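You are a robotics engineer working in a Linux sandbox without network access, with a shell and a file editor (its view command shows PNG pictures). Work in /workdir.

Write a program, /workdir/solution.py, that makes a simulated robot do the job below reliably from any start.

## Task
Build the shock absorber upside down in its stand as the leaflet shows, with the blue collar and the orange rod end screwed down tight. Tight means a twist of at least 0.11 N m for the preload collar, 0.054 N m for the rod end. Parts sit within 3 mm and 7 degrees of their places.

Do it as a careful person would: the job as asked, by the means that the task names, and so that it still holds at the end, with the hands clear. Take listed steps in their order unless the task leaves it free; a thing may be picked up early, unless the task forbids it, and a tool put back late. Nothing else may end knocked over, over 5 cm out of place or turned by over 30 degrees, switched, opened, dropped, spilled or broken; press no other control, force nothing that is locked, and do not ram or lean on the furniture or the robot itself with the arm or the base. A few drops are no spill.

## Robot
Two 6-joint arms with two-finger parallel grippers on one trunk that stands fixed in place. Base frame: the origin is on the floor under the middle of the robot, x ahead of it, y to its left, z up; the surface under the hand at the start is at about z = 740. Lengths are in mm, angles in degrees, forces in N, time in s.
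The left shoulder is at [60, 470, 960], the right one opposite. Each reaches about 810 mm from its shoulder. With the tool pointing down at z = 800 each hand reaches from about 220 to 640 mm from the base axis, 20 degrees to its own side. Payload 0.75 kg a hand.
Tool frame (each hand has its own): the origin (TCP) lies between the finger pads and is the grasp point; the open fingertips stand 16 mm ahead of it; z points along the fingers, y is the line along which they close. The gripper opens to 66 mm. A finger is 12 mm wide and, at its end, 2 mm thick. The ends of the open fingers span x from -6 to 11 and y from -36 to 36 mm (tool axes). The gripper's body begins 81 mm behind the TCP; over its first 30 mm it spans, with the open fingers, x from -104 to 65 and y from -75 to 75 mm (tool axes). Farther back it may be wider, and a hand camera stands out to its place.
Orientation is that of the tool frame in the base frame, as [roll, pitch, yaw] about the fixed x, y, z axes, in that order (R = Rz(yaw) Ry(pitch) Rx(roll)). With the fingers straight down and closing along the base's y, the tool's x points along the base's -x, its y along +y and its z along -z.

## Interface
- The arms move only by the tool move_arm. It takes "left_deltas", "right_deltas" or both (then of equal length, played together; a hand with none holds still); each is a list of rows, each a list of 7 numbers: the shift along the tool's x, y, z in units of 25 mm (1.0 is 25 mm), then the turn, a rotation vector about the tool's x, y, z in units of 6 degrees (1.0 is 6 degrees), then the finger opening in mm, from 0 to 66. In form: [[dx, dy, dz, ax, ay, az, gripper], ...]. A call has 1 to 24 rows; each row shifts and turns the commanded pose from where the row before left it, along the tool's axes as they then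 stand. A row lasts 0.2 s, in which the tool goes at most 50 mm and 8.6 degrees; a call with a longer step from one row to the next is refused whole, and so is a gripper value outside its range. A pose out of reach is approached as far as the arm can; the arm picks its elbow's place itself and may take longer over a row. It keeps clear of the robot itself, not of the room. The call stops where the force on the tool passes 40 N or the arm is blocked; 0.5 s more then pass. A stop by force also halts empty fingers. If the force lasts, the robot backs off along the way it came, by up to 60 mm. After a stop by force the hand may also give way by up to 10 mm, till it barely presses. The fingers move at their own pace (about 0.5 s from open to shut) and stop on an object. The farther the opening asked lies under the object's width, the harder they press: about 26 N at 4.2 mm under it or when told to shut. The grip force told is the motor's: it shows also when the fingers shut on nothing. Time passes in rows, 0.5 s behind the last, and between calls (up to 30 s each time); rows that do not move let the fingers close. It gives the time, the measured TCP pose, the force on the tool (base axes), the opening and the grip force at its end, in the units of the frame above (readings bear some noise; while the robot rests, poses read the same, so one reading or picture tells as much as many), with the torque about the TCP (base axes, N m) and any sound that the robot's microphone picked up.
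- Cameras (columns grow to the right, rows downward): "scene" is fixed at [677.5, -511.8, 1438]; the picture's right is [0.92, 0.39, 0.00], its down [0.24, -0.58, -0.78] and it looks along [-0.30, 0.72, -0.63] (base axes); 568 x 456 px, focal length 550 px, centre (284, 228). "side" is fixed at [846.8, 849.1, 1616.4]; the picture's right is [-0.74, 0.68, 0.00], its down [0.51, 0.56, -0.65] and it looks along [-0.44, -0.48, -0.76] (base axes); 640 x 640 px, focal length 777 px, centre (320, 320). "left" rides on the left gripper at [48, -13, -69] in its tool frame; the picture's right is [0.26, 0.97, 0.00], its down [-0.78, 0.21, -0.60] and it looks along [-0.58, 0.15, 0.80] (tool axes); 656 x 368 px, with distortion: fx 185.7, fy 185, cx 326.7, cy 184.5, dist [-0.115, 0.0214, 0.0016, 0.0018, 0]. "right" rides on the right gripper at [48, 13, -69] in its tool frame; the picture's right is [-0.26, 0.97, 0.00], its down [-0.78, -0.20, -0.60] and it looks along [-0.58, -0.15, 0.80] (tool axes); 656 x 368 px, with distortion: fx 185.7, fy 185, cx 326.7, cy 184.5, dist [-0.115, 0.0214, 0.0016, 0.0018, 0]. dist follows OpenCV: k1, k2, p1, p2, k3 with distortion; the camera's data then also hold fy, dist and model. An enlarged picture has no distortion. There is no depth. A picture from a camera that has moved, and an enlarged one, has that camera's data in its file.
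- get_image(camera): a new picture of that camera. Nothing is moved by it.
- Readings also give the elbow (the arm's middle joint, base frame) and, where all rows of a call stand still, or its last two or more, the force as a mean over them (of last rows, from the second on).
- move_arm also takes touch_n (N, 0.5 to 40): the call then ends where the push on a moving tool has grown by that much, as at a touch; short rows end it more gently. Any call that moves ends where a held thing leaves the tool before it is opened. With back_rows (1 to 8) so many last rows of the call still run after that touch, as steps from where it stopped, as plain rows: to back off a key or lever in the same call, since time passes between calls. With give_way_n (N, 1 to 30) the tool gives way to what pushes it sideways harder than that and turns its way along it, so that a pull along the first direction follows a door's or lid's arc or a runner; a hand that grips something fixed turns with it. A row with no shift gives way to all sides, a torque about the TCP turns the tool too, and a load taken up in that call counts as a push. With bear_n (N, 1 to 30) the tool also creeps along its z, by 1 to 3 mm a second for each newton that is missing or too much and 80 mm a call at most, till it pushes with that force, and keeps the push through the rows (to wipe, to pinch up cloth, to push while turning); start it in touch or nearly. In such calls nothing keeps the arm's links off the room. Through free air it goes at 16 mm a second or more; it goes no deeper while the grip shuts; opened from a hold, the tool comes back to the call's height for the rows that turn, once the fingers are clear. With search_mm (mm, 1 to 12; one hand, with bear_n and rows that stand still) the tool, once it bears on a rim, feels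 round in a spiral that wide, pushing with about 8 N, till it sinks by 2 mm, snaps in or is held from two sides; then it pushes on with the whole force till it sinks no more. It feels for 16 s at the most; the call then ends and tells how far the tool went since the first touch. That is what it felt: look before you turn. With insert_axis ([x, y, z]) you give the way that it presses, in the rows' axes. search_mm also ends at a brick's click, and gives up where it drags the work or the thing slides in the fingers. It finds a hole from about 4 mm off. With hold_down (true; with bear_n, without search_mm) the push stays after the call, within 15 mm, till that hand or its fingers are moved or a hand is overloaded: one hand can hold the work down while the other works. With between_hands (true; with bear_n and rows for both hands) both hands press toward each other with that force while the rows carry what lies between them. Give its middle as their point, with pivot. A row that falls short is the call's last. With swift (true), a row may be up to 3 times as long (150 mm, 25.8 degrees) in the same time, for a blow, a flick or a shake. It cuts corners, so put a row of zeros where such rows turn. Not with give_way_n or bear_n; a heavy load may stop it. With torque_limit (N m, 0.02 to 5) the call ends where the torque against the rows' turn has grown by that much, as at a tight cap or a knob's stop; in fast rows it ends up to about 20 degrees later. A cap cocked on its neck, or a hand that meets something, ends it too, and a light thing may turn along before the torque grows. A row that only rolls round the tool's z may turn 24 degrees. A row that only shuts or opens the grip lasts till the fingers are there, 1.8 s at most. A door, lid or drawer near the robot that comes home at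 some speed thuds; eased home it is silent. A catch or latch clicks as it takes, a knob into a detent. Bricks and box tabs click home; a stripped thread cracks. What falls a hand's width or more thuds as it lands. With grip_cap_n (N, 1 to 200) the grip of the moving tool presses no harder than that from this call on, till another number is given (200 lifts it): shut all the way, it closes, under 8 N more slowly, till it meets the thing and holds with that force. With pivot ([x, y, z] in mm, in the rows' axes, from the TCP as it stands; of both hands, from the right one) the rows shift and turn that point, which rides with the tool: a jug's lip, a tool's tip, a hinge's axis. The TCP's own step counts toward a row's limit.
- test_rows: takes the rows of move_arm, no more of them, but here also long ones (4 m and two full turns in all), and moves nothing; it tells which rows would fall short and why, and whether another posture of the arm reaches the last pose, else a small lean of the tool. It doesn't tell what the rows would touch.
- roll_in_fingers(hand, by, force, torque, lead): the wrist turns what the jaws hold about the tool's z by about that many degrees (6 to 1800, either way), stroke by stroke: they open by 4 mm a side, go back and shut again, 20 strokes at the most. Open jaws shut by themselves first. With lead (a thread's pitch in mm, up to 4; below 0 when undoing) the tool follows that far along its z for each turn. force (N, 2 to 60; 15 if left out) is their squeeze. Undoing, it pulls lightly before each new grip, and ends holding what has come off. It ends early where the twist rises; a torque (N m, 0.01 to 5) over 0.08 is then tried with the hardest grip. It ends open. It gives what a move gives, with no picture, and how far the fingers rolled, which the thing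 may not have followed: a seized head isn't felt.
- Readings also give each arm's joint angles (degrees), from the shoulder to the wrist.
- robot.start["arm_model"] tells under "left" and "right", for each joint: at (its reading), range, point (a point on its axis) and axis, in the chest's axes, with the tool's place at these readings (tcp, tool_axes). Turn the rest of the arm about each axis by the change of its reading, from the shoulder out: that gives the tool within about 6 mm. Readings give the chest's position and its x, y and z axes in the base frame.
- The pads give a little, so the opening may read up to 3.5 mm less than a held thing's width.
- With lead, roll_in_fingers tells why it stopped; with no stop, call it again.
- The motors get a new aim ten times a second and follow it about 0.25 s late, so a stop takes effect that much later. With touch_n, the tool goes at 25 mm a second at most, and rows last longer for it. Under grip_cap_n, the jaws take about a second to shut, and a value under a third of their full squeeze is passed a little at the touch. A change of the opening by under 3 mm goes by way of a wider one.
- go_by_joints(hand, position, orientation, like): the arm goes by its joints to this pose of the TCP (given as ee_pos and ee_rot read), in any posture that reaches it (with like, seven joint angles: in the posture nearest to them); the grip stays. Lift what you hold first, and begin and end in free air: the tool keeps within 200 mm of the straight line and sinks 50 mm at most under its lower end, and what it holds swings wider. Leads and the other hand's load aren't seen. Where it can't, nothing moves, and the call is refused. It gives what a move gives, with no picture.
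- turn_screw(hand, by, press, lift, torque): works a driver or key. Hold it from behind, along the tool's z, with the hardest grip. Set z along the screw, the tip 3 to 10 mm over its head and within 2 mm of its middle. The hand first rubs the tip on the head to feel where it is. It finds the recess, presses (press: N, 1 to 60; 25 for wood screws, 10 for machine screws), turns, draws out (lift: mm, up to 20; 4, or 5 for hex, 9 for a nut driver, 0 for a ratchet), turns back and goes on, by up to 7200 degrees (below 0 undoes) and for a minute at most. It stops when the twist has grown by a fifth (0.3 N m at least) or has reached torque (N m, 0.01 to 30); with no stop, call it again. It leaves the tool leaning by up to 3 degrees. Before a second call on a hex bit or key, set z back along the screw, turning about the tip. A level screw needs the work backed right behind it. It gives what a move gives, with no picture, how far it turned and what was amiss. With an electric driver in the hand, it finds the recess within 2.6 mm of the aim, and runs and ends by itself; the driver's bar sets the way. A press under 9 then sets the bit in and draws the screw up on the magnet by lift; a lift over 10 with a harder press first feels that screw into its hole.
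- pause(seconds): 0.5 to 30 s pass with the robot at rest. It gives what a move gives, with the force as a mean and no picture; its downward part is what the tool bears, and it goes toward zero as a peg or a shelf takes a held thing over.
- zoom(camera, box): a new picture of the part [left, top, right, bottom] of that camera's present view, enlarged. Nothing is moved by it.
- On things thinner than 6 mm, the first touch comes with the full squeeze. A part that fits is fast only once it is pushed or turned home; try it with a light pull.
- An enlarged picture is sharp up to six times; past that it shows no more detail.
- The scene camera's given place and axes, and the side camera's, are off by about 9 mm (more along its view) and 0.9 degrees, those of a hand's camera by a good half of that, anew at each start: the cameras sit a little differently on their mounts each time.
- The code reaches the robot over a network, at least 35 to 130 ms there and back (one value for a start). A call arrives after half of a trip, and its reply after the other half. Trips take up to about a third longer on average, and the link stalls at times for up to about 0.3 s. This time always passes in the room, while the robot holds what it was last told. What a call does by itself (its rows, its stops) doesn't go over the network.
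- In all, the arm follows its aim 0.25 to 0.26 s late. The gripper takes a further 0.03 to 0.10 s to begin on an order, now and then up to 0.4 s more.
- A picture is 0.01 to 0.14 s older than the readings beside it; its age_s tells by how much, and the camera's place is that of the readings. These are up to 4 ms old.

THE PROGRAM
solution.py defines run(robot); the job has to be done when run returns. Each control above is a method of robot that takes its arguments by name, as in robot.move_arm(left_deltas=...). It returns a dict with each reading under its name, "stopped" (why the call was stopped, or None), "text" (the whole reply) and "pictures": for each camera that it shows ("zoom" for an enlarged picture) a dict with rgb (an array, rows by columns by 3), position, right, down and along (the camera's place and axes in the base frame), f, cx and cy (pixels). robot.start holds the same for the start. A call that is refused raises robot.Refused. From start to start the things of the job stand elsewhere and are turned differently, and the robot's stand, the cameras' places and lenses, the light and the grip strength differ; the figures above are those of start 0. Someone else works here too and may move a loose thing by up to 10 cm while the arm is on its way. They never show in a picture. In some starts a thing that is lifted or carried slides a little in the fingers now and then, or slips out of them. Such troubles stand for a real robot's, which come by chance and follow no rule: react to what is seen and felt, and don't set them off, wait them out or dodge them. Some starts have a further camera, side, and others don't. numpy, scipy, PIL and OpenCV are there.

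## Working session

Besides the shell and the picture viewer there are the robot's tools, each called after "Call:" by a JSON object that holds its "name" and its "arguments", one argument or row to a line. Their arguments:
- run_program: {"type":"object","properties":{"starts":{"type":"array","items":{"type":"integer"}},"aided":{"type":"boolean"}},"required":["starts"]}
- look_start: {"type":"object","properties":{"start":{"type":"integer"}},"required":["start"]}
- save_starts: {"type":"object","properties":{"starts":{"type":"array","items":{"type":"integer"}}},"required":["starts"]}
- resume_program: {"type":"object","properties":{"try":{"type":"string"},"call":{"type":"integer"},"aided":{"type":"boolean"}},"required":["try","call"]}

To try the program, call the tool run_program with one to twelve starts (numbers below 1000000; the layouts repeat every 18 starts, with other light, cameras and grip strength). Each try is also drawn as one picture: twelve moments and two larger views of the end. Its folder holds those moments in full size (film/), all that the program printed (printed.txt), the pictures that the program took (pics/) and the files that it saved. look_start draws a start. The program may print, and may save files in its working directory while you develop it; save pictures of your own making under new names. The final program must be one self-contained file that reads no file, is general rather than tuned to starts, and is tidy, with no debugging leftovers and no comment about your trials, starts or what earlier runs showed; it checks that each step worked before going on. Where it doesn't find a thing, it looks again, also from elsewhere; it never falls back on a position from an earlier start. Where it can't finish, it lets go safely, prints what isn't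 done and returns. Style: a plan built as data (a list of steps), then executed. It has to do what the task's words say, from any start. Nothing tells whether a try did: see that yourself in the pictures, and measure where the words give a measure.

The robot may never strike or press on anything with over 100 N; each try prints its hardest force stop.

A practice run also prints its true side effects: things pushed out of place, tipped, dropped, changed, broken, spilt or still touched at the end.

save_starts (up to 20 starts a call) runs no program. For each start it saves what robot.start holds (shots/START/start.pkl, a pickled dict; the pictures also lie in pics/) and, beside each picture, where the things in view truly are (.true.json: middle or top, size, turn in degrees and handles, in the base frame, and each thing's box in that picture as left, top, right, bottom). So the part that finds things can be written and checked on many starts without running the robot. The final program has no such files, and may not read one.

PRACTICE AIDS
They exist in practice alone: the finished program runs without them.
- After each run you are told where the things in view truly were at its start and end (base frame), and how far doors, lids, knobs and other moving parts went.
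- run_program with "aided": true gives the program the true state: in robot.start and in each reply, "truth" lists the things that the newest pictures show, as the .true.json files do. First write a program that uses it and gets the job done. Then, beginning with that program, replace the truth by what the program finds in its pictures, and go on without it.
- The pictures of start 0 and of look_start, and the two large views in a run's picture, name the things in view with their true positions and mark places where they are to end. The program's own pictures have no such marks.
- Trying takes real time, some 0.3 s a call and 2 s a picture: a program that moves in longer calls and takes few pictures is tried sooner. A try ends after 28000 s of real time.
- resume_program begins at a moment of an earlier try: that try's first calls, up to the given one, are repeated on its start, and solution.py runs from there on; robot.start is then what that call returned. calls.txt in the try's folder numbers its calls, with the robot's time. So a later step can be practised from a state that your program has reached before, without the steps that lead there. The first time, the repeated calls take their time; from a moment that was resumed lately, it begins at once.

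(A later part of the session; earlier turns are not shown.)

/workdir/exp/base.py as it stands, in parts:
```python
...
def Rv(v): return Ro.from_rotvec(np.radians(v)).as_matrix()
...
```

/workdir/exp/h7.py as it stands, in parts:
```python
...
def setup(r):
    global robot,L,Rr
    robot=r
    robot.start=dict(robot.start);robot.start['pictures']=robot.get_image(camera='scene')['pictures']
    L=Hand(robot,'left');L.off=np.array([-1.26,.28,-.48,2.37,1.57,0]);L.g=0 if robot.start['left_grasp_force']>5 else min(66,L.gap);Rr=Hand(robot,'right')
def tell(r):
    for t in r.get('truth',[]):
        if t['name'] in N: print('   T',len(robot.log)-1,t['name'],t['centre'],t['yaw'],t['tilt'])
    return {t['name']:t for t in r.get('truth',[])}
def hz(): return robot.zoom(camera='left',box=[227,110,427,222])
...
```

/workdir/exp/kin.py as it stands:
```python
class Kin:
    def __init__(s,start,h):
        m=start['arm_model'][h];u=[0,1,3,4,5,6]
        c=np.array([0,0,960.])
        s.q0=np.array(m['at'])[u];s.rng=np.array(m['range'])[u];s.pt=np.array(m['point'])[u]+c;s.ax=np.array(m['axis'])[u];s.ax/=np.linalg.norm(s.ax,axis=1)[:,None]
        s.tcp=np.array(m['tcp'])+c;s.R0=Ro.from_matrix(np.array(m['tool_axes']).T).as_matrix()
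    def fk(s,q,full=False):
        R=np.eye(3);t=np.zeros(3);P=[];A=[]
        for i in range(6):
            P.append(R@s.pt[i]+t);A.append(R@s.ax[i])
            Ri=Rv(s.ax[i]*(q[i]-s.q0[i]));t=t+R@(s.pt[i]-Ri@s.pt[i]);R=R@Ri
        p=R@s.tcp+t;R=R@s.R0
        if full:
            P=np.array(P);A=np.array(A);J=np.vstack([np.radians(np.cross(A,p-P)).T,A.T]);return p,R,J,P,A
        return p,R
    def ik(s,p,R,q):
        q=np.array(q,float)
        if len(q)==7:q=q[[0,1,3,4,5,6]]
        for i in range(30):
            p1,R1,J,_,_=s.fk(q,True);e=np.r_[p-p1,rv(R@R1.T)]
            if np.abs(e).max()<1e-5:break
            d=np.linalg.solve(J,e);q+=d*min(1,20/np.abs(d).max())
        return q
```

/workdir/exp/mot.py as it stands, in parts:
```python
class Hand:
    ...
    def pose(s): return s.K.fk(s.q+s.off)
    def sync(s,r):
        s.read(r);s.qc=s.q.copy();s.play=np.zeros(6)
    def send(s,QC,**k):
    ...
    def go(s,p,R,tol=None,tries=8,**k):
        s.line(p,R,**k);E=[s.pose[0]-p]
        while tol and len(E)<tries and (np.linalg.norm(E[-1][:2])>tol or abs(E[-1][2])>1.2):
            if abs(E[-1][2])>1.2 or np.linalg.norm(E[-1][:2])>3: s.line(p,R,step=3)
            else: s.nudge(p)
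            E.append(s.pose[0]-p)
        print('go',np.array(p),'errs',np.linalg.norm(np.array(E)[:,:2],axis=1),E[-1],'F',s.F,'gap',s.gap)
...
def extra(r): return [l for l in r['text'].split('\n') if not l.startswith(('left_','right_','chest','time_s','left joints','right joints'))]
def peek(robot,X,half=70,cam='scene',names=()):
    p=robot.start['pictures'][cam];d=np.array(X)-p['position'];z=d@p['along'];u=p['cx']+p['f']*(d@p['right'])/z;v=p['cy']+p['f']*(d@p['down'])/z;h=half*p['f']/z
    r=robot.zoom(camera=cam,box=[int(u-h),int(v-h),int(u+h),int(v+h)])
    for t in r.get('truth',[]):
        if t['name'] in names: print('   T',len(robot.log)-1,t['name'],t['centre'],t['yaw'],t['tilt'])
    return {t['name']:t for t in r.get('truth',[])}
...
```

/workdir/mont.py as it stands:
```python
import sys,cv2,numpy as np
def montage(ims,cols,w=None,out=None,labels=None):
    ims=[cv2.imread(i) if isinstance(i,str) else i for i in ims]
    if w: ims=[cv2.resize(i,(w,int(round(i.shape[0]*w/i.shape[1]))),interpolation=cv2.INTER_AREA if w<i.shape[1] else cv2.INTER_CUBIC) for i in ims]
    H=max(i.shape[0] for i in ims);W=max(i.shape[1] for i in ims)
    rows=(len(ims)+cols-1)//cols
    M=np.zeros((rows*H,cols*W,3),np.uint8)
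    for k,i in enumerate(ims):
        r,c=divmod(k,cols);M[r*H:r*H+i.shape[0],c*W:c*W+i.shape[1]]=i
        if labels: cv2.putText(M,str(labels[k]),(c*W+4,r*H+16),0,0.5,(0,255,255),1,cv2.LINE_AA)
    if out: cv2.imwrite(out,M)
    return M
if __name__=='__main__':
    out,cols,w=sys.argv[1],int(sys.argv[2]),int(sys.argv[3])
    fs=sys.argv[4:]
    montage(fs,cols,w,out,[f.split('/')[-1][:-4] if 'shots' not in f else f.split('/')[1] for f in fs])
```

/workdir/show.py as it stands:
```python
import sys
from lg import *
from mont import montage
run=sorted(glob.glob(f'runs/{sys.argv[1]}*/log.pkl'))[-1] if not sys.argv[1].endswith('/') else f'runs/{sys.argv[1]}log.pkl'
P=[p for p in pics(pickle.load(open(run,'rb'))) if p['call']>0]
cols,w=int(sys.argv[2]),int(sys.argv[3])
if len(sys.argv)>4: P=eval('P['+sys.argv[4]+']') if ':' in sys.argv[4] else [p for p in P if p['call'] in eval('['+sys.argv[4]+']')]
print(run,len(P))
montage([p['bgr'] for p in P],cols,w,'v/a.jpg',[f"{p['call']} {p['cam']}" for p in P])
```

Call:
{"name": "resume_program", "arguments": {
  "try": "018_start30",
  "call": 495,
  "aided": true
}}

```text
start 30: the program ran to its end; ended at 750 s after 94 calls; force stops 0; side effects: sh end is still touched; picture: runs/019_start30/film.png
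truly, at the start (base frame, mm): shock stand middle [455.0, 183.0, 755.0], turned -172.0 degrees; shock body middle [478.0, 29.0, 804.0], turned -91.0 degrees; bump stop middle [333.0, 49.0, 745.0], turned -152.0 degrees; coil spring middle [314.0, -24.0, 772.0], turned -140.0 degrees; spring seat middle [389.0, -69.0, 752.0], turned -27.0 degrees; preload collar middle [362.0, 112.0, 744.0], turned -65.0 degrees; rod end middle [508.0, 90.0, 753.0], turned 162.0 degrees; shock parts holder middle [446.0, -20.0, 751.0], turned -91.0 degrees; throttle lever middle [590.0, -71.0, 796.0], slid to -0.0 (shut -22.0, open 22.0); transmitter power switch middle [578.0, -108.0, 780.0], turned to -12.0 degrees (shut -12.0, open 12.0); steering wheel middle [596.0, -155.0, 789.0], turned to -0.0 degrees (shut -35.0, open 35.0); transmitter battery middle [613.0, -105.0, 786.0], turned -86.0 degrees; radio transmitter middle [607.0, -114.0, 788.0], turned -86.0 degrees; lamp board jig middle [585.0, 40.0, 749.0], turned -90.0 degrees; leaflet middle [392.0, 552.0, 873.0], turned -88.0 degrees; soldering iron middle [652.0, -265.0, 788.0], turned -90.0 degrees
truly, at the end (base frame, mm): shock stand middle [454.0, 184.0, 755.0], turned 173.0 degrees; shock body middle [453.0, 184.0, 813.0], turned 169.0 degrees; coil spring middle [454.0, 184.0, 822.0], turned -114.0 degrees; spring seat middle [454.0, 185.0, 856.0], turned 25.0 degrees; preload collar middle [454.0, 184.0, 785.0], turned -78.0 degrees; rod end middle [454.0, 185.0, 876.0], turned -177.0 degrees; spare hood middle [611.0, 200.0, 744.0], turned -77.0 degrees; lamp board jig middle [585.0, 40.0, 749.0], turned -90.0 degrees; shock parts holder middle [445.0, -19.0, 751.0], turned -90.0 degrees; spare tailgate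 middle [593.0, 364.0, 745.0], turned -101.0 degrees; left tow shackle middle [372.0, -510.0, 827.0], turned to 0.0 degrees (shut 0.0, open 100.0); print support scrap middle [658.0, 67.0, 747.0], turned -60.0 degrees; sandpaper sheet middle [383.0, -446.0, 741.0], its own corners [[406.0, -394.0, 740.0], [327.0, -436.0, 740.0], [360.0, -498.0, 740.0], [439.0, -456.0, 740.0]], 100% lying open; soldering station switch middle [444.0, -404.0, 762.0], turned to -12.0 degrees (shut -12.0, open 12.0); temperature dial middle [462.0, -452.0, 816.0], turned to 0.0 degrees (shut 0.0, open 240.0); print support scrap middle [690.0, 89.0, 745.0], turned -90.0 degrees
truly, parts that move: throttle lever slides from -22 (shut) to 22 (open) mm: -0 at the start, -0 to -0 on the way, -0 at the end; transmitter power switch turns from -12 (shut) to 12 (open) degrees: -12 at the start, -12 to -12 on the way, -12 at the end; steering wheel turns from -35 (shut) to 35 (open) degrees: -0 at the start, -0 to -0 on the way, -0 at the end; temperature dial turns from 0 (shut) to 240 (open) degrees: 0 at the start, 0 to 0 on the way, 0 at the end; left tow shackle turns from 0 (shut) to 100 (open) degrees: 0 at the start, 0 to 0 on the way, 0 at the end; soldering station switch turns from -12 (shut) to 12 (open) degrees: -12 at the start, -12 to -12 on the way, -12 at the end
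F [ 7.52 -5.88 -1.03] gap 29.9
grip 0 6.8 26.0 [ 7.43 -5.87 -0.17] []
[[-0.05  0.01  0.06 -0.07  0.02 -0.01  0.05 -0.    0.01 -0.  ]
 [-0.73 -0.53 -0.34 -0.19 -0.53 -0.57 -0.43 -0.69 -0.41 -0.45]
 [ 6.8   6.8   6.8   6.8   6.8   6.8   6.8   6.8   6.8   6.8 ]] [452.66 183.99 889.66] []
grip 30 29.9 0.0 [-0.34 -0.09 -3.53] []
   T 25 shock stand [454.0, 184.0, 755.0] 173.0 0
   T 25 shock body [454.0, 184.0, 813.0] 171.0 0
   T 25 rod end [454.0, 184.0, 877.0] 164.0 0
go [453.  184.6 888. ] errs [0.71 1.53 1.88 1.69 1.63 0.96] [-0.88  0.38 -0.23] F [ 5.26 -4.   -1.13] gap 29.9
grip 0 6.8 26.3 [ 7.   -4.81  0.24] []
[[-0.03 -0.04 -0.03 -0.02 -0.02 -0.03 -0.04 -0.01 -0.01]
 [-0.13 -0.34  0.04 -0.2  -0.37 -0.2  -0.28 -0.32 -0.15]
 [ 6.8   6.8   6.8   6.8   6.8   6.8   7.    7.    7.  ]] [451.53 185.87 887.67] []
grip 30 30.1 0.1 [ 2.5  -1.62 -1.94] []
   T 45 shock stand [454.0, 184.0, 755.0] 173.0 0
   T 45 shock body [454.0, 184.0, 813.0] 172.0 0
   T 45 rod end [454.0, 184.0, 876.0] -17.0 0
go [453.  184.6 887. ] errs [2.33 2.18 1.74 1.85 0.98] [0.6  0.77 1.19] F [-1.08  1.52  1.26] gap 30.1
grip 0 6.8 25.7 [-0.07  0.36  1.84] []
[[-0.01 -0.02 -0.07 -0.04 -0.06 -0.02 -0.06 -0.06 -0.02]
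 [-0.39  0.06 -0.21 -0.02 -0.54 -0.61 -0.3  -0.56 -0.17]
 [ 6.8   6.8   6.8   6.8   6.8   6.8   6.8   6.8   6.8 ]] [453.24 184.19 887.58] []
grip 30 29.9 0.1 [ 3.99 -3.07 -2.57] []
   T 64 shock stand [454.0, 184.0, 755.0] 173.0 0
   T 64 shock body [454.0, 184.0, 813.0] 173.0 0
   T 64 rod end [454.0, 184.0, 876.0] 163.0 0
go [453.  184.6 887. ] errs [2.49 1.41 0.99] [ 0.56 -0.82  0.7 ] F [ 7.3  -5.3  -0.69] gap 29.9
grip 0 7.0 25.9 [ 7.41 -5.61 -0.28] []
[[-0.01 -0.04 -0.01 -0.02 -0.01 -0.04 -0.03 -0.04  0.  ]
 [-0.77 -0.78 -0.43 -0.57 -0.77 -0.55 -0.88 -0.66 -0.64]
 [ 6.8   6.8   6.8   6.8   6.8   6.8   6.8   6.8   6.8 ]] [452.36 183.89 887.47] []
grip 30 29.9 0.1 [ 1.11 -1.08 -3.32] []
   T 81 shock stand [454.0, 184.0, 755.0] 173.0 0
   T 81 shock body [454.0, 184.0, 813.0] 171.0 0
   T 81 rod end [454.0, 184.0, 876.0] -17.0 0
go [453.  184.6 887. ] errs [2.19 0.46] [0.42 0.2  0.66] F [-1.25  1.28  0.11] gap 29.9
grip 0 6.8 25.9 [-1.08  1.37  0.11] []
[[-0.01 -0.02 -0.08  0.01  0.01 -0.03 -0.09 -0.13]
 [-0.16 -0.35 -0.39 -0.25 -0.35 -0.59 -0.52 -0.92]
 [ 6.8   6.8   6.8   6.8   6.8   6.8   6.8   7.  ]] [453.21 184.49 887.58] []
   T 94 shock stand [454.0, 184.0, 755.0] 173.0 0
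   T 94 shock body [453.0, 184.0, 813.0] 169.0 0
   T 94 rod end [454.0, 185.0, 876.0] -177.0 0
```

```bash
cd /workdir && tail -1 runs/019_start30/calls.txt
cat > exp/e12.py <<'E'
def main(r):
    global N
    setup(r)
    N=()
    def tq(): return round(float(np.array(L.last['left_ft_torque'])@L.K.fk(L.q)[1][:,2]),3)
    def roll(a,step=20):
        n=int(np.ceil(abs(a)/step));L.send([L.qc+[0,0,0,0,0,a*(i+1)/n] for i in range(n)])
    def rep():
        e=extra(L.last);t=[tq()]
        for i in range(3): L.send([L.qc]*3);t.append(tq())
        T=tell(hz());print(round(L.q[5],1),round(L.qc[5]-L.q[5],2),t,np.mean(t).round(3),L.F[2],L.gap,[T[n]['yaw'] for n in ('rod end','shock body','shock stand')],e)
    rep();print(L.last['text'])
    for a in [-4]*7+[4]*8+[-4]*8:
        roll(a);rep()
E
cat exp/base.py exp/kin.py exp/mot.py exp/h7.py exp/e12.py > solution.py
```

```text
589 750.1 s zoom
```

Call:
{"name": "resume_program", "arguments": {
  "try": "019_start30",
  "call": 589,
  "aided": true
}}

```text
start 30: the program ran to its end; ended at 858 s after 120 calls; force stops 0; side effects: sh end is still touched; picture: runs/020_start30/film.png
truly, at the start (base frame, mm): shock stand middle [455.0, 183.0, 755.0], turned -172.0 degrees; shock body middle [478.0, 29.0, 804.0], turned -91.0 degrees; bump stop middle [333.0, 49.0, 745.0], turned -152.0 degrees; coil spring middle [314.0, -24.0, 772.0], turned -140.0 degrees; spring seat middle [389.0, -69.0, 752.0], turned -27.0 degrees; preload collar middle [362.0, 112.0, 744.0], turned -65.0 degrees; rod end middle [508.0, 90.0, 753.0], turned 162.0 degrees; shock parts holder middle [446.0, -20.0, 751.0], turned -91.0 degrees; throttle lever middle [590.0, -71.0, 796.0], slid to -0.0 (shut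 -22.0, open 22.0); transmitter power switch middle [578.0, -108.0, 780.0], turned to -12.0 degrees (shut -12.0, open 12.0); steering wheel middle [596.0, -155.0, 789.0], turned to -0.0 degrees (shut -35.0, open 35.0); transmitter battery middle [613.0, -105.0, 786.0], turned -86.0 degrees; radio transmitter middle [607.0, -114.0, 788.0], turned -86.0 degrees; lamp board jig middle [585.0, 40.0, 749.0], turned -90.0 degrees; leaflet middle [392.0, 552.0, 873.0], turned -88.0 degrees; soldering iron middle [652.0, -265.0, 788.0], turned -90.0 degrees
truly, at the end (base frame, mm): shock stand middle [454.0, 185.0, 755.0], turned 156.0 degrees; shock body middle [454.0, 185.0, 813.0], turned 150.0 degrees; coil spring middle [454.0, 184.0, 821.0], turned -133.0 degrees; spring seat middle [454.0, 185.0, 855.0], turned 6.0 degrees; preload collar middle [454.0, 185.0, 785.0], turned -96.0 degrees; rod end middle [454.0, 185.0, 875.0], turned 158.0 degrees; spare hood middle [611.0, 200.0, 744.0], turned -77.0 degrees; lamp board jig middle [585.0, 40.0, 749.0], turned -90.0 degrees; shock parts holder middle [445.0, -19.0, 751.0], turned -90.0 degrees; spare tailgate middle [593.0, 364.0, 745.0], turned -101.0 degrees; left tow shackle middle [372.0, -510.0, 827.0], turned to 0.0 degrees (shut 0.0, open 100.0); print support scrap middle [658.0, 67.0, 747.0], turned -60.0 degrees; sandpaper sheet middle [383.0, -446.0, 741.0], its own corners [[406.0, -394.0, 740.0], [327.0, -436.0, 740.0], [360.0, -498.0, 740.0], [439.0, -456.0, 740.0]], 100% lying open; soldering station switch middle [444.0, -404.0, 762.0], turned to -12.0 degrees (shut -12.0, open 12.0); temperature dial middle [462.0, -452.0, 816.0], turned to 0.0 degrees (shut 0.0, open 240.0); print support scrap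 middle [690.0, 89.0, 745.0], turned -90.0 degrees
truly, parts that move: throttle lever slides from -22 (shut) to 22 (open) mm: -0 at the start, -0 to -0 on the way, -0 at the end; transmitter power switch turns from -12 (shut) to 12 (open) degrees: -12 at the start, -12 to -12 on the way, -12 at the end; steering wheel turns from -35 (shut) to 35 (open) degrees: -0 at the start, -0 to -0 on the way, -0 at the end; left tow shackle turns from 0 (shut) to 100 (open) degrees: 0 at the start, 0 to 0 on the way, 0 at the end; soldering station switch turns from -12 (shut) to 12 (open) degrees: -12 at the start, -12 to -12 on the way, -12 at the end; temperature dial turns from 0 (shut) to 240 (open) degrees: 0 at the start, 0 to 0 on the way, 0 at the end
.7, 69.1, -140.6]
left_elbow: [221.0, 346.8, 1189.0]
right_ee_pos: [248.3, -302.4, 952.6]
right_ee_rot: [179.9, 0.4, -135.5]
right_contact_force: [0.5, 0.2, -0.3]
right_mean force: [-0.1, -0.15, 0.07]
right_ft_torque: [0.03, 0.05, -0.01]
right_finger_gap: 66.1
right_grasp_force: 0.0
right_joint angles: [41.6, -16.3, 0.0, 128.3, 0.1, 67.7, -3.0]
right_elbow: [40.1, -488.1, 1265.2]
left joints allow a turn about the tool's z of: [30.0, -310.0]
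chest position: [-0.1, -0.0, 959.9]
chest axes: [[1.0, 0.0, 0.0], [0.0, 1.0, 0.0], [0.0, 0.0, 1.0]]
-144.2 -0.23 [-0.12, -0.111, -0.101, -0.071] -0.101 -0.24 7.0 [179.0, 169.0, 173.0] []
-147.8 -0.67 [-0.167, -0.187, -0.167, -0.109] -0.158 0.54 7.0 [176.0, 168.0, 173.0] []
-151.2 -1.31 [-0.286, -0.298, -0.276, -0.325] -0.296 3.14 7.0 [174.0, 166.0, 172.0] []
-155.2 -1.27 [-0.232, -0.273, -0.212, -0.234] -0.238 0.72 7.0 [170.0, 162.0, 168.0] []
-159.2 -1.28 [-0.276, -0.278, -0.288, -0.288] -0.283 2.01 7.0 [166.0, 159.0, 165.0] []
-163.6 -0.9 [-0.283, -0.208, -0.22, -0.23] -0.235 2.28 7.0 [162.0, 154.0, 160.0] []
-167.1 -1.36 [-0.303, -0.306, -0.336, -0.337] -0.32 3.54 7.0 [159.0, 152.0, 158.0] []
-164.7 0.26 [-0.096, -0.114, -0.094, -0.154] -0.115 1.44 7.0 [161.0, 153.0, 158.0] []
-161.3 0.87 [-0.007, -0.028, -0.056, -0.016] -0.027 0.57 6.8 [163.0, 155.0, 158.0] []
-157.2 0.7 [-0.015, 0.027, -0.013, -0.002] -0.001 1.37 6.8 [167.0, 158.0, 158.0] []
-153.6 1.13 [0.053, 0.061, 0.033, 0.053] 0.05 0.9 6.8 [170.0, 161.0, 158.0] []
-149.7 1.21 [0.078, 0.099, 0.062, 0.029] 0.067 0.48 6.8 [173.0, 162.0, 158.0] []
-145.5 1.08 [0.101, 0.101, 0.082, 0.054] 0.084 0.85 6.8 [177.0, 162.0, 158.0] []
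-141.6 1.17 [0.079, 0.047, 0.069, 0.05] 0.061 0.67 6.8 [-179.0, 161.0, 158.0] []
-137.5 0.99 [0.093, 0.052, 0.061, 0.061] 0.067 3.26 6.8 [-175.0, 161.0, 158.0] []
-140.8 0.37 [-0.026, 0.014, -0.007, 0.003] -0.004 2.84 6.8 [-178.0, 158.0, 158.0] []
-145.0 0.51 [-0.043, 0.006, -0.025, -0.012] -0.018 0.43 6.8 [178.0, 155.0, 158.0] []
-148.5 0.01 [-0.071, -0.107, -0.118, -0.088] -0.096 0.12 6.8 [175.0, 154.0, 158.0] []
-152.4 -0.09 [-0.087, -0.087, -0.099, -0.078] -0.088 1.71 6.8 [171.0, 154.0, 158.0] []
-156.3 -0.14 [-0.076, -0.114, -0.077, -0.098] -0.091 1.91 6.8 [167.0, 154.0, 158.0] []
-160.4 -0.1 [-0.12, -0.162, -0.103, -0.163] -0.137 0.62 6.8 [163.0, 154.0, 158.0] []
-163.8 -0.69 [-0.246, -0.257, -0.218, -0.189] -0.227 1.43 7.0 [160.0, 153.0, 158.0] []
-167.2 -1.24 [-0.293, -0.275, -0.236, -0.296] -0.275 3.31 7.0 [158.0, 150.0, 156.0] []
```

```bash
cd /workdir && head -n 32 runs/020_start30/printed.txt
```

```text
-140.7 0.2 [-0.135, -0.105, -0.084, -0.102] -0.106 0.18 7.0 [-177.0, 169.0, 173.0] ['3.10 times; it has an f, cx and cy of its own']
time_s: 753.8
left_ee_pos: [454.4, 179.9, 887.6]
left_ee_rot: [-178.8, -2.4, 1.1]
left_contact_force: [-0.2, -0.2, -0.7]
left_mean force: [-0.47, 0.15, 0.18]
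left_ft_torque: [-0.03, -0.06, 0.1]
left_finger_gap: 7.0
left_grasp_force: 26.1
left_joint angles: [37.4, 30.4, 0.0, 79.4, -2.7, 69.1, -140.6]
left_elbow: [221.0, 346.8, 1189.0]
right_ee_pos: [248.3, -302.4, 952.6]
right_ee_rot: [179.9, 0.4, -135.5]
right_contact_force: [0.5, 0.2, -0.3]
right_mean force: [-0.1, -0.15, 0.07]
right_ft_torque: [0.03, 0.05, -0.01]
right_finger_gap: 66.1
right_grasp_force: 0.0
right_joint angles: [41.6, -16.3, 0.0, 128.3, 0.1, 67.7, -3.0]
right_elbow: [40.1, -488.1, 1265.2]
left joints allow a turn about the tool's z of: [30.0, -310.0]
chest position: [-0.1, -0.0, 959.9]
chest axes: [[1.0, 0.0, 0.0], [0.0, 1.0, 0.0], [0.0, 0.0, 1.0]]
-144.2 -0.23 [-0.12, -0.111, -0.101, -0.071] -0.101 -0.24 7.0 [179.0, 169.0, 173.0] []
-147.8 -0.67 [-0.167, -0.187, -0.167, -0.109] -0.158 0.54 7.0 [176.0, 168.0, 173.0] []
-151.2 -1.31 [-0.286, -0.298, -0.276, -0.325] -0.296 3.14 7.0 [174.0, 166.0, 172.0] []
-155.2 -1.27 [-0.232, -0.273, -0.212, -0.234] -0.238 0.72 7.0 [170.0, 162.0, 168.0] []
-159.2 -1.28 [-0.276, -0.278, -0.288, -0.288] -0.283 2.01 7.0 [166.0, 159.0, 165.0] []
-163.6 -0.9 [-0.283, -0.208, -0.22, -0.23] -0.235 2.28 7.0 [162.0, 154.0, 160.0] []
-167.1 -1.36 [-0.303, -0.306, -0.336, -0.337] -0.32 3.54 7.0 [159.0, 152.0, 158.0] []
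-164.7 0.26 [-0.096, -0.114, -0.094, -0.154] -0.115 1.44 7.0 [161.0, 153.0, 158.0] []
-161.3 0.87 [-0.007, -0.028, -0.056, -0.016] -0.027 0.57 6.8 [163.0, 155.0, 158.0] []
```

```bash
cd /workdir
python3 -c "
import cv2,glob
from mont import montage
S=list(range(18))+[19,26,29,31,36,1001]
ims=[cv2.imread(f'shots/{s}/pics/000_left.png')[0:200,130:500] for s in S]
montage(ims,4,400,'v/a.jpg',[str(s) for s in S])"
```

```text
(no output)
```

View /workdir/v/a.jpg

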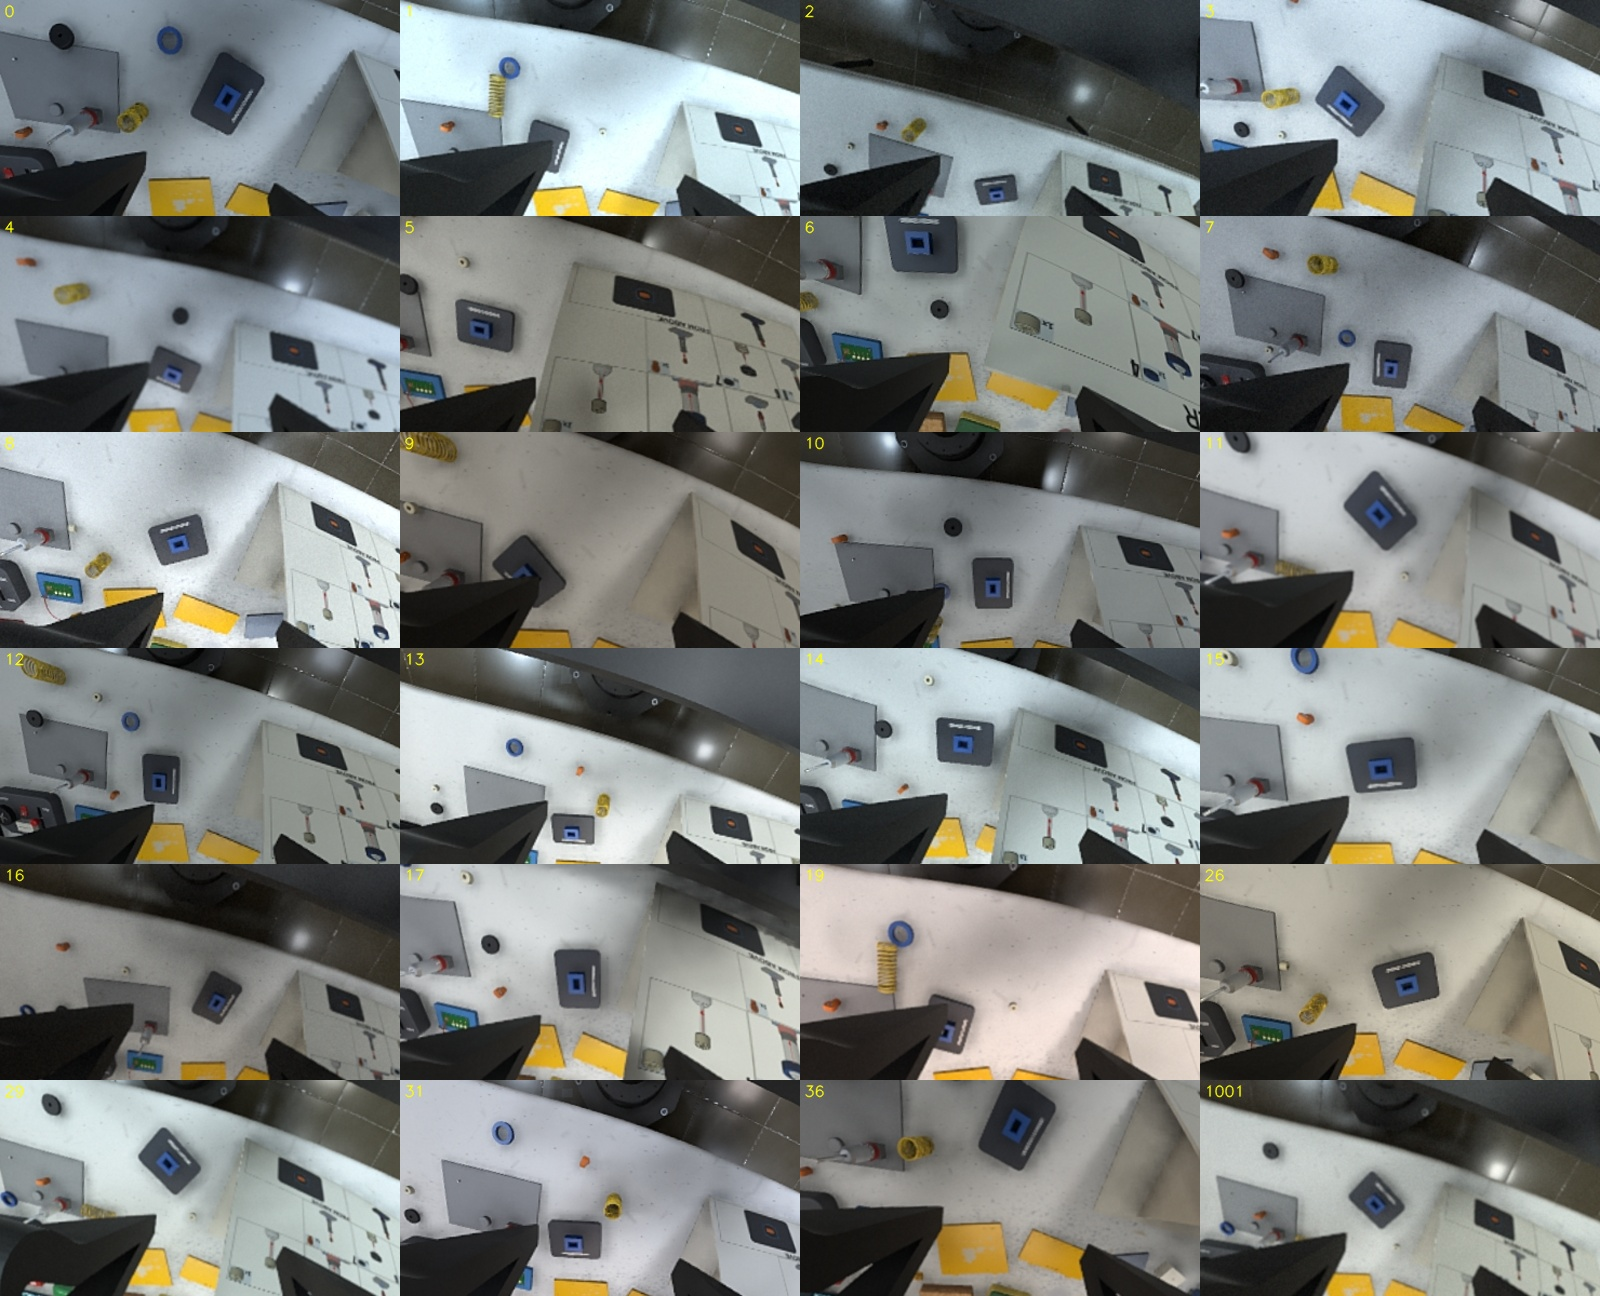

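```bash
cd /workdir && cat > exp/e13.py <<'E'
def main(robot):
    Rr=Hand(robot,'right');c=robot.start['pictures']['scene'];P=np.array([330,-150,960.]);t0=time.time()
    d=P+[0,0,70]-c['position'];d/=np.linalg.norm(d);z=np.array([0,0,-1.]);z-=d*(z@d);z/=np.linalg.norm(z)
    for a in (0,90,180):
        x=Rv(z*a)@d;R=np.c_[x,np.cross(z,x),z];Rr.go(P,R);print(Rr.q);peek(robot,P-z*110,150)
    z=np.array([.3,-.95,0]);z=-d*[1,1,.3];z/=np.linalg.norm(z);x=np.array([0,0,1.]);x-=z*(x@z);x/=np.linalg.norm(x);R=np.c_[x,np.cross(z,x),z]
    try:
        r=robot.go_by_joints(hand='right',position=[420,-250,1100],orientation=list(map(float,Ro.from_matrix(R).as_euler('xyz',degrees=True))));Rr.sync(r);peek(robot,Rr.pose[0]-z*80,150)
    except robot.Refused as e: print(e)
    peek(robot,[150,400,1050],300)
    print(time.time()-t0)
E
cat exp/base.py exp/kin.py exp/mot.py exp/e13.py > solution.py
```

```text
(no output)
```

Call:
{"name": "run_program", "arguments": {
  "starts": [0],
  "aided": true
}}

```text
start 0: the program crashed; ended at 3 s after 2 calls; force stops 0; side effects: none; picture: runs/021_start0/film.png
truly, at the start (base frame, mm): shock stand middle [352.0, 237.0, 755.0], turned 163.0 degrees; shock body middle [413.0, 45.0, 804.0], turned -90.0 degrees; bump stop middle [320.0, -178.0, 745.0], turned -29.0 degrees; coil spring middle [398.0, 115.0, 772.0], turned -135.0 degrees; spring seat middle [316.0, 12.0, 749.0], turned -116.0 degrees; preload collar middle [299.0, 150.0, 744.0], turned 94.0 degrees; rod end middle [458.0, -77.0, 753.0], turned 86.0 degrees; shock parts holder middle [381.0, -5.0, 751.0], turned -90.0 degrees; throttle lever middle [540.0, -71.0, 796.0], slid to -0.0 (shut -22.0, open 22.0); transmitter power switch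 middle [528.0, -108.0, 780.0], turned to -12.0 degrees (shut -12.0, open 12.0); steering wheel middle [546.0, -155.0, 789.0], turned to -0.0 degrees (shut -35.0, open 35.0); transmitter battery middle [563.0, -105.0, 786.0], turned -86.0 degrees; spare hood middle [561.0, 200.0, 744.0], turned -77.0 degrees; radio transmitter middle [557.0, -114.0, 788.0], turned -86.0 degrees; spare tailgate middle [543.0, 364.0, 745.0], turned -101.0 degrees; lamp board jig middle [535.0, 40.0, 749.0], turned -90.0 degrees
truly, at the end (base frame, mm): shock stand middle [352.0, 237.0, 755.0], turned 163.0 degrees; shock body middle [413.0, 45.0, 804.0], turned -90.0 degrees; bump stop middle [320.0, -178.0, 745.0], turned -29.0 degrees; coil spring middle [398.0, 115.0, 772.0], turned -135.0 degrees; spring seat middle [316.0, 12.0, 749.0], turned -116.0 degrees; preload collar middle [299.0, 150.0, 744.0], turned 94.0 degrees; rod end middle [458.0, -77.0, 753.0], turned 86.0 degrees; shock parts holder middle [381.0, -5.0, 751.0], turned -90.0 degrees; transmitter power switch middle [528.0, -108.0, 780.0], turned to -12.0 degrees (shut -12.0, open 12.0); steering wheel middle [546.0, -155.0, 789.0], turned to -0.0 degrees (shut -35.0, open 35.0); throttle lever middle [540.0, -71.0, 796.0], slid to -0.0 (shut -22.0, open 22.0); transmitter battery middle [563.0, -105.0, 786.0], turned -86.0 degrees; radio transmitter middle [557.0, -114.0, 788.0], turned -86.0 degrees; iron cord middle [484.0, -325.0, 748.0]; spare hood middle [561.0, 200.0, 744.0], turned -77.0 degrees; soldering iron middle [602.0, -265.0, 788.0], turned -90.0 degrees
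truly, parts that move: throttle lever slides from -22 (shut) to 22 (open) mm: -0 at the start, -0 to -0 on the way, -0 at the end; transmitter power switch turns from -12 (shut) to 12 (open) degrees: -12 at the start, -12 to -12 on the way, -12 at the end; steering wheel turns from -35 (shut) to 35 (open) degrees: -0 at the start, -0 to -0 on the way, -0 at the end
go [ 330. -150.  960.] errs [0.82] [-0.8 -0.2 -2.5] F [0.38 0.55 1.79] gap 66.0
[ 66.15  22.22  87.93 -35.82  87.93 119.3 ]
Traceback (most recent call last):
  File "solution.py", line 125, in run
    try: main(robot)
         ~~~~^^^^^^^
  File "solution.py", line 131, in main
    x=Rv(z*a)@d;R=np.c_[x,np.cross(z,x),z];Rr.go(P,R);print(Rr.q);peek(robot,P-z*110,150)
                                                                  ~~~~^^^^^^^^^^^^^^^^^^^
  File "solution.py", line 119, in peek
    r=robot.zoom(camera=cam,box=[int(u-h),int(v-h),int(u+h),int(v+h)])
  File "solution.py", line 11, in f
    r=getattr(s.r,n)(**k); s.log.append((n,k,s.slim(r))); return r
Refused: -12 is not a number from 0 to 568
```

```bash
cd /workdir; cat lg.py fit0.py an3.py; python3 show.py 021_start0 3 560
```

```text
import pickle,cv2,numpy as np,glob
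def load(run):
    return pickle.load(open(glob.glob(f'runs/{run}*/log.pkl')[0],'rb'))
def pics(L):
    out=[];last=None
    for i,(n,k,r) in enumerate(L):
        if 'left_ee_pos' in r: last=r
        for c,p in r.get('pictures',{}).items():
            p=dict(p);p['bgr']=cv2.imdecode(p['rgb'],1);p['rgb']=np.ascontiguousarray(p['bgr'][...,::-1]);p['call']=i;p['cam']=k.get('camera',c);p['kind']=c;p['read']=last;p['args']=k;p['truth']=r.get('truth');out.append(p)
    return out
from lib0 import *
from lg import *
from scipy.ndimage import map_coordinates
from scipy.optimize import least_squares
def camR(p): return Ro.from_matrix(np.c_[p['right'],p['down'],p['along']]).as_matrix()
def proj(p,R,C,X):
    c=(X-C)@R;return c[...,:2]/c[...,2:]*p['f']+[p['cx']-.5,p['cy']-.5]
def rrect(a,b,r,z,n=6):
    t=np.linspace(0,np.pi/2,n) if r else np.array([0.]);o=[]
    for k,(sx,sy) in enumerate([(1,1),(-1,1),(-1,-1),(1,-1)]):
        o.append(np.c_[sx*(a/2-r)+r*np.cos(t+k*np.pi/2),sy*(b/2-r)+r*np.sin(t+k*np.pi/2),np.full(len(t),z)])
    return np.vstack(o)
def hull_samples(uv,step=4):
    h=cv2.convexHull(uv.astype(np.float32),returnPoints=False).ravel();a,b=h,np.roll(h,-1)
    d=uv[b]-uv[a];l=np.linalg.norm(d,axis=1)+1e-9;cum=np.r_[0,np.cumsum(l)];s=np.arange(step/2,cum[-1],step)
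    k=np.searchsorted(cum,s)-1;t=(s-cum[k])/l[k];n=np.c_[d[k,1],-d[k,0]]/l[k,None]
    return a[k],b[k],t,n
def search(ch,uv,n,rng):
    s=np.arange(-rng-1,rng+1.01,.5);q=uv[:,None]+s[None,:,None]*n[:,None]
    v=map_coordinates(ch,[q[...,1],q[...,0]],order=1,mode='nearest');g=v[:,:-2]-v[:,2:];s=s[1:-1]
    k=np.argmax(g[:,1:-1],1)+1;i=np.arange(len(k));a,b,c=g[i,k-1],g[i,k],g[i,k+1]
    off=s[k]+.25*np.clip((a-c)/(a-2*b+c-1e-9),-1,1)
    H,W=ch.shape;ok=(q.min(1)>1).all(1)&(q[...,0].max(1)<W-2)&(q[...,1].max(1)<H-2)
    return uv+off[:,None]*n,b*ok
from fit0 import *
import sys
for run in sys.argv[1:]:
    L=pickle.load(open(f'runs/{run}/log.pkl','rb'));K=Kin(L[0][2],'left')
    P=[p for p in pics(L) if p['kind']=='zoom'][10:];V=pickle.load(open(f'runs/{run}/pnp.pkl','rb'))
    Q=[]
    for i,_,_ in V:
        r=P[i]['read'];Q.append(K.ik(np.array(r['left_ee_pos']),Ro.from_euler('xyz',r['left_ee_rot'],degrees=True).as_matrix(),r['left_joint angles']))
    FK=[K.fk(q) for q in Q]
    m=np.array([np.r_[R.T@(P[v[0]]['position']-p),rv(R.T@camR(P[v[0]]))] for v,(p,R) in zip(V,FK)]).mean(0)
    def res(x,mode):
        out=[]
        for (i,Rt,Ct),q in zip(V,Q):
            q=q.copy();p0,R0=K.fk(q);q[0:5]+=x[6:11];p,R=K.fk(q)
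            if mode==1:p=p0+x[12:15]
            if mode==2:p=p+x[12:15]
            C=p+R@(m[:3]+x[:3]);Rc=R@Rv(x[3:6])@Rv(m[3:])
            S=np.array([t for t in L[0][2]['truth'] if t['name']=='shock stand'][0]['centre']);G=Rv([0,0,x[11]])
            out.append(np.r_[G@(Ct-S)+S-C+np.cross(np.radians(rv(G@Rt@Rc.T)),S-C)*.7,rv(G@Rt@Rc.T)*2])
        return np.array(out)
    print(run)
    for mode in (0,1,2):
        s=least_squares(lambda x:np.r_[res(x,mode).ravel(),x*.02,x[11]*2],np.zeros(15),loss='soft_l1');r=res(s.x,mode);r[:,3:]/=2
        print(mode,s.x[:6],s.x[6:12],s.x[12:],'rms',np.median(abs(r),0)*1.48)
runs/021_start0/log.pkl 0Traceback (most recent call last):
  File "/workdir/show.py", line 9, in <module>
    montage([p['bgr'] for p in P],cols,w,'v/a.jpg',[f"{p['call']} {p['cam']}" for p in P])
    ~~~~~~~^^^^^^^^^^^^^^^^^^^^^^^^^^^^^^^^^^^^^^^^^^^^^^^^^^^^^^^^^^^^^^^^^^^^^^^^^^^^^^^
  File "/workdir/mont.py", line 5, in montage
    H=max(i.shape[0] for i in ims);W=max(i.shape[1] for i in ims)
ValueError: max() iterable argument is empty
```

View /workdir/v/a.jpg

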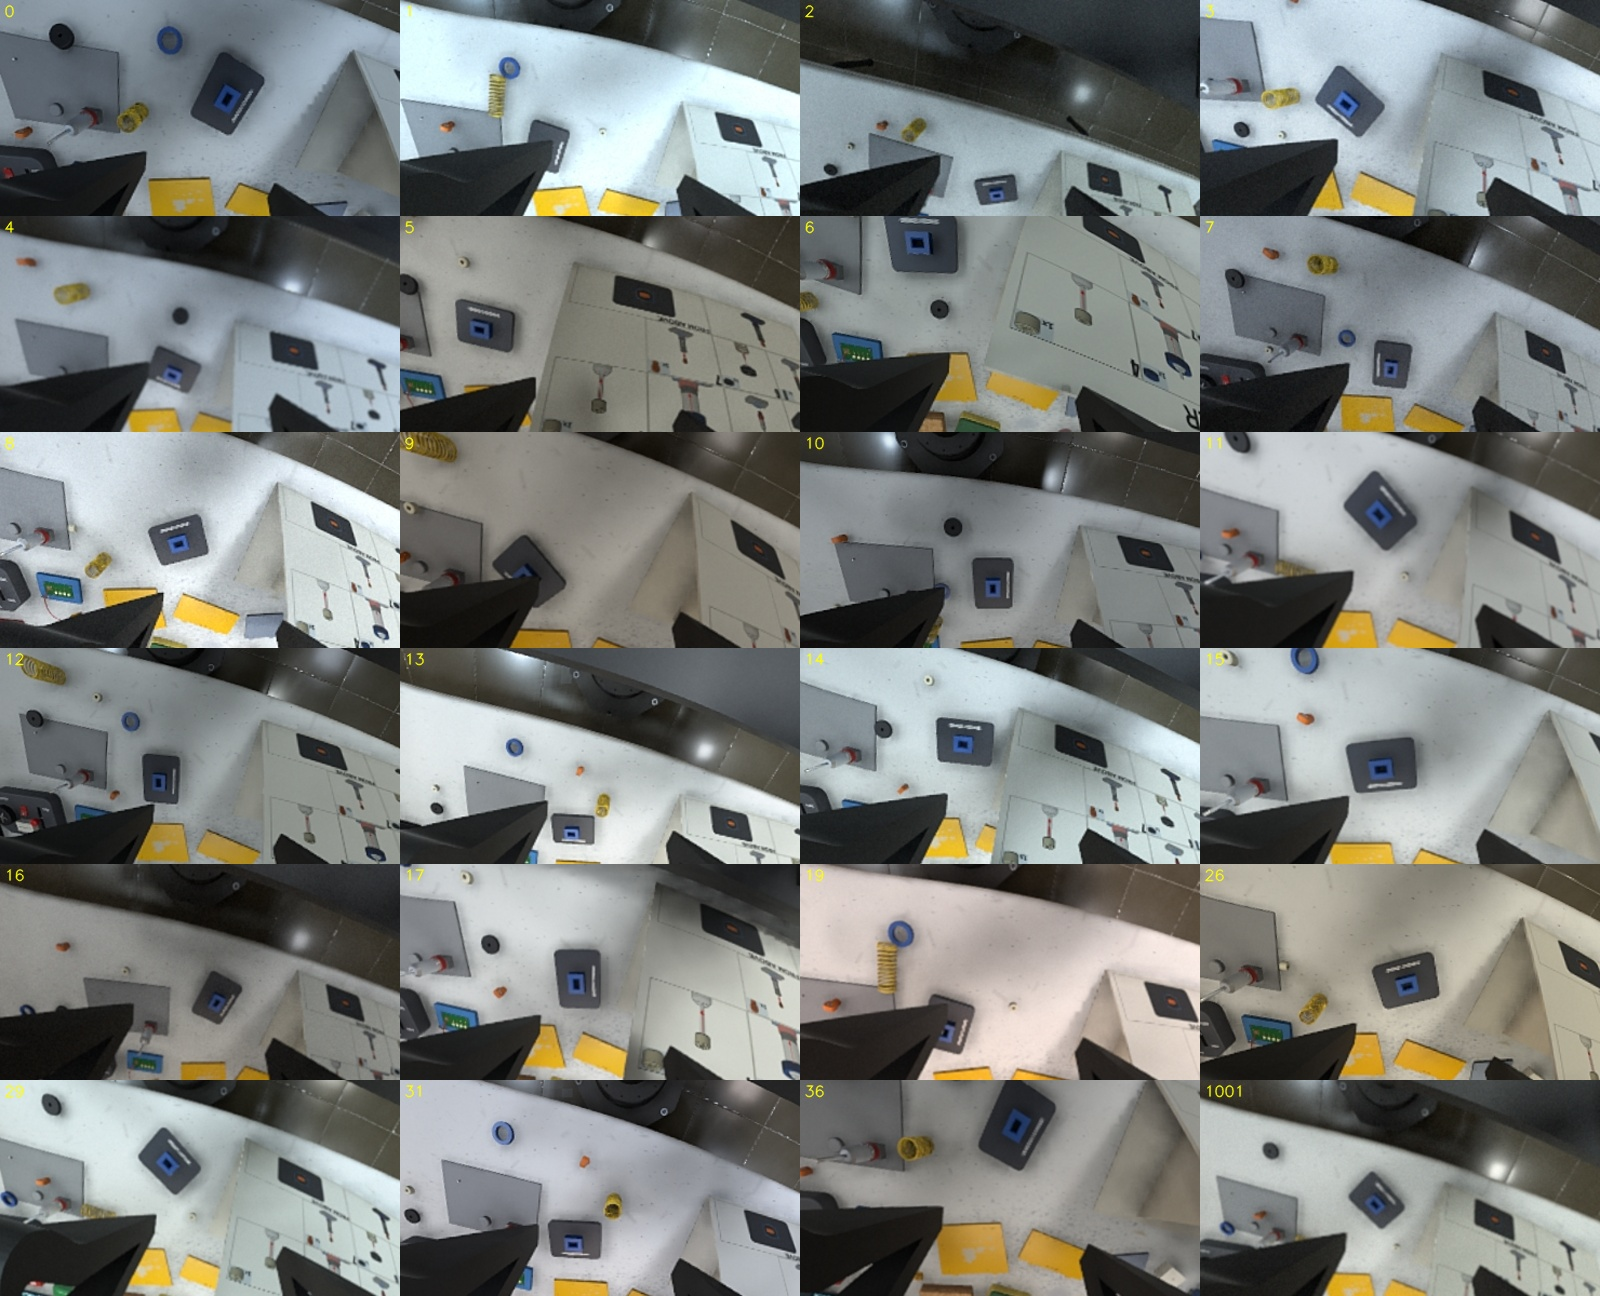

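```bash
cd /workdir && sed -i 's/P=np.array(\[330,-150,960.\])/P=np.array([440,-40,930.]);L=Hand(robot,"left");L.go([330,300,1100],down(0))/; s/position=\[420,-250,1100\]/position=[480,-120,1040]/; s/peek(robot,\[150,400,1050\],300)/robot.get_image(camera="scene");robot.get_image(camera="side")/' exp/e13.py && sed -i 's/box=\[int(u-h),int(v-h),int(u+h),int(v+h)\]/box=[max(0,int(u-h)),max(0,int(v-h)),int(min(2*p["cx"],u+h)),int(min(2*p["cy"],v+h))]/' exp/mot.py && cat exp/base.py exp/kin.py exp/mot.py exp/e13.py > solution.py; rm v/a.jpg
```

```text
(no output)
```

Call:
{"name": "run_program", "arguments": {
  "starts": [0],
  "aided": true
}}

```text
start 0: the program ran to its end; ended at 10 s after 10 calls; force stops 0; side effects: none; picture: runs/022_start0/film.png
truly, at the start (base frame, mm): shock stand middle [352.0, 237.0, 755.0], turned 163.0 degrees; shock body middle [413.0, 45.0, 804.0], turned -90.0 degrees; bump stop middle [320.0, -178.0, 745.0], turned -29.0 degrees; coil spring middle [398.0, 115.0, 772.0], turned -135.0 degrees; spring seat middle [316.0, 12.0, 749.0], turned -116.0 degrees; preload collar middle [299.0, 150.0, 744.0], turned 94.0 degrees; rod end middle [458.0, -77.0, 753.0], turned 86.0 degrees; shock parts holder middle [381.0, -5.0, 751.0], turned -90.0 degrees; throttle lever middle [540.0, -71.0, 796.0], slid to -0.0 (shut -22.0, open 22.0); transmitter power switch middle [528.0, -108.0, 780.0], turned to -12.0 degrees (shut -12.0, open 12.0); steering wheel middle [546.0, -155.0, 789.0], turned to -0.0 degrees (shut -35.0, open 35.0); transmitter battery middle [563.0, -105.0, 786.0], turned -86.0 degrees; spare hood middle [561.0, 200.0, 744.0], turned -77.0 degrees; radio transmitter middle [557.0,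 -114.0, 788.0], turned -86.0 degrees; spare tailgate middle [543.0, 364.0, 745.0], turned -101.0 degrees; lamp board jig middle [535.0, 40.0, 749.0], turned -90.0 degrees
truly, at the end (base frame, mm): shock stand middle [352.0, 237.0, 755.0], turned 163.0 degrees; shock body middle [413.0, 45.0, 804.0], turned -90.0 degrees; bump stop middle [320.0, -178.0, 745.0], turned -29.0 degrees; coil spring middle [398.0, 115.0, 772.0], turned -135.0 degrees; spring seat middle [316.0, 12.0, 749.0], turned -116.0 degrees; preload collar middle [299.0, 150.0, 744.0], turned 94.0 degrees; rod end middle [458.0, -77.0, 753.0], turned 86.0 degrees; throttle lever middle [540.0, -71.0, 796.0], slid to -0.0 (shut -22.0, open 22.0); transmitter power switch middle [528.0, -108.0, 780.0], turned to -12.0 degrees (shut -12.0, open 12.0); shock parts holder middle [381.0, -5.0, 751.0], turned -90.0 degrees; steering wheel middle [546.0, -155.0, 789.0], turned to -0.0 degrees (shut -35.0, open 35.0); transmitter battery middle [563.0, -105.0, 786.0], turned -86.0 degrees; radio transmitter middle [557.0, -114.0, 788.0], turned -86.0 degrees; lamp board jig middle [535.0, 40.0, 749.0], turned -90.0 degrees; soldering iron middle [602.0, -265.0, 788.0], turned -90.0 degrees; lamp lead middle [600.0, 3.0, 744.0]
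truly, parts that move: throttle lever slides from -22 (shut) to 22 (open) mm: -0 at the start, -0 to -0 on the way, -0 at the end; transmitter power switch turns from -12 (shut) to 12 (open) degrees: -12 at the start, -12 to -12 on the way, -12 at the end; steering wheel turns from -35 (shut) to 35 (open) degrees: -0 at the start, -0 to -0 on the way, -0 at the end
go [ 330  300 1100] errs [0.51] [-0.5  0.1  0.6] F [ 0.63 -0.43 -3.29] gap 66.0
go [440. -40. 930.] errs [47.11] [-32.3 -34.3 -16.2] F [-3.85 -6.56 -0.06] gap 66.0
[ 59.38  58.73  29.62 -31.74 111.81 117.28]
go [440. -40. 930.] errs [69.47] [-46.4 -51.7 -23.2] F [-2.2 -1.9 -3.2] gap 66.0
[ 59.3   50.22  47.03 -28.97 104.41 175.14]
go [440. -40. 930.] errs [68.78] [-45.7 -51.4 -21.1] F [ 0.  -0.7 -1.9] gap 66.0
[ 59.24  50.25  46.53 -28.99 104.71 175.33]
it found no way there; nothing moved
15.979349374771118
```

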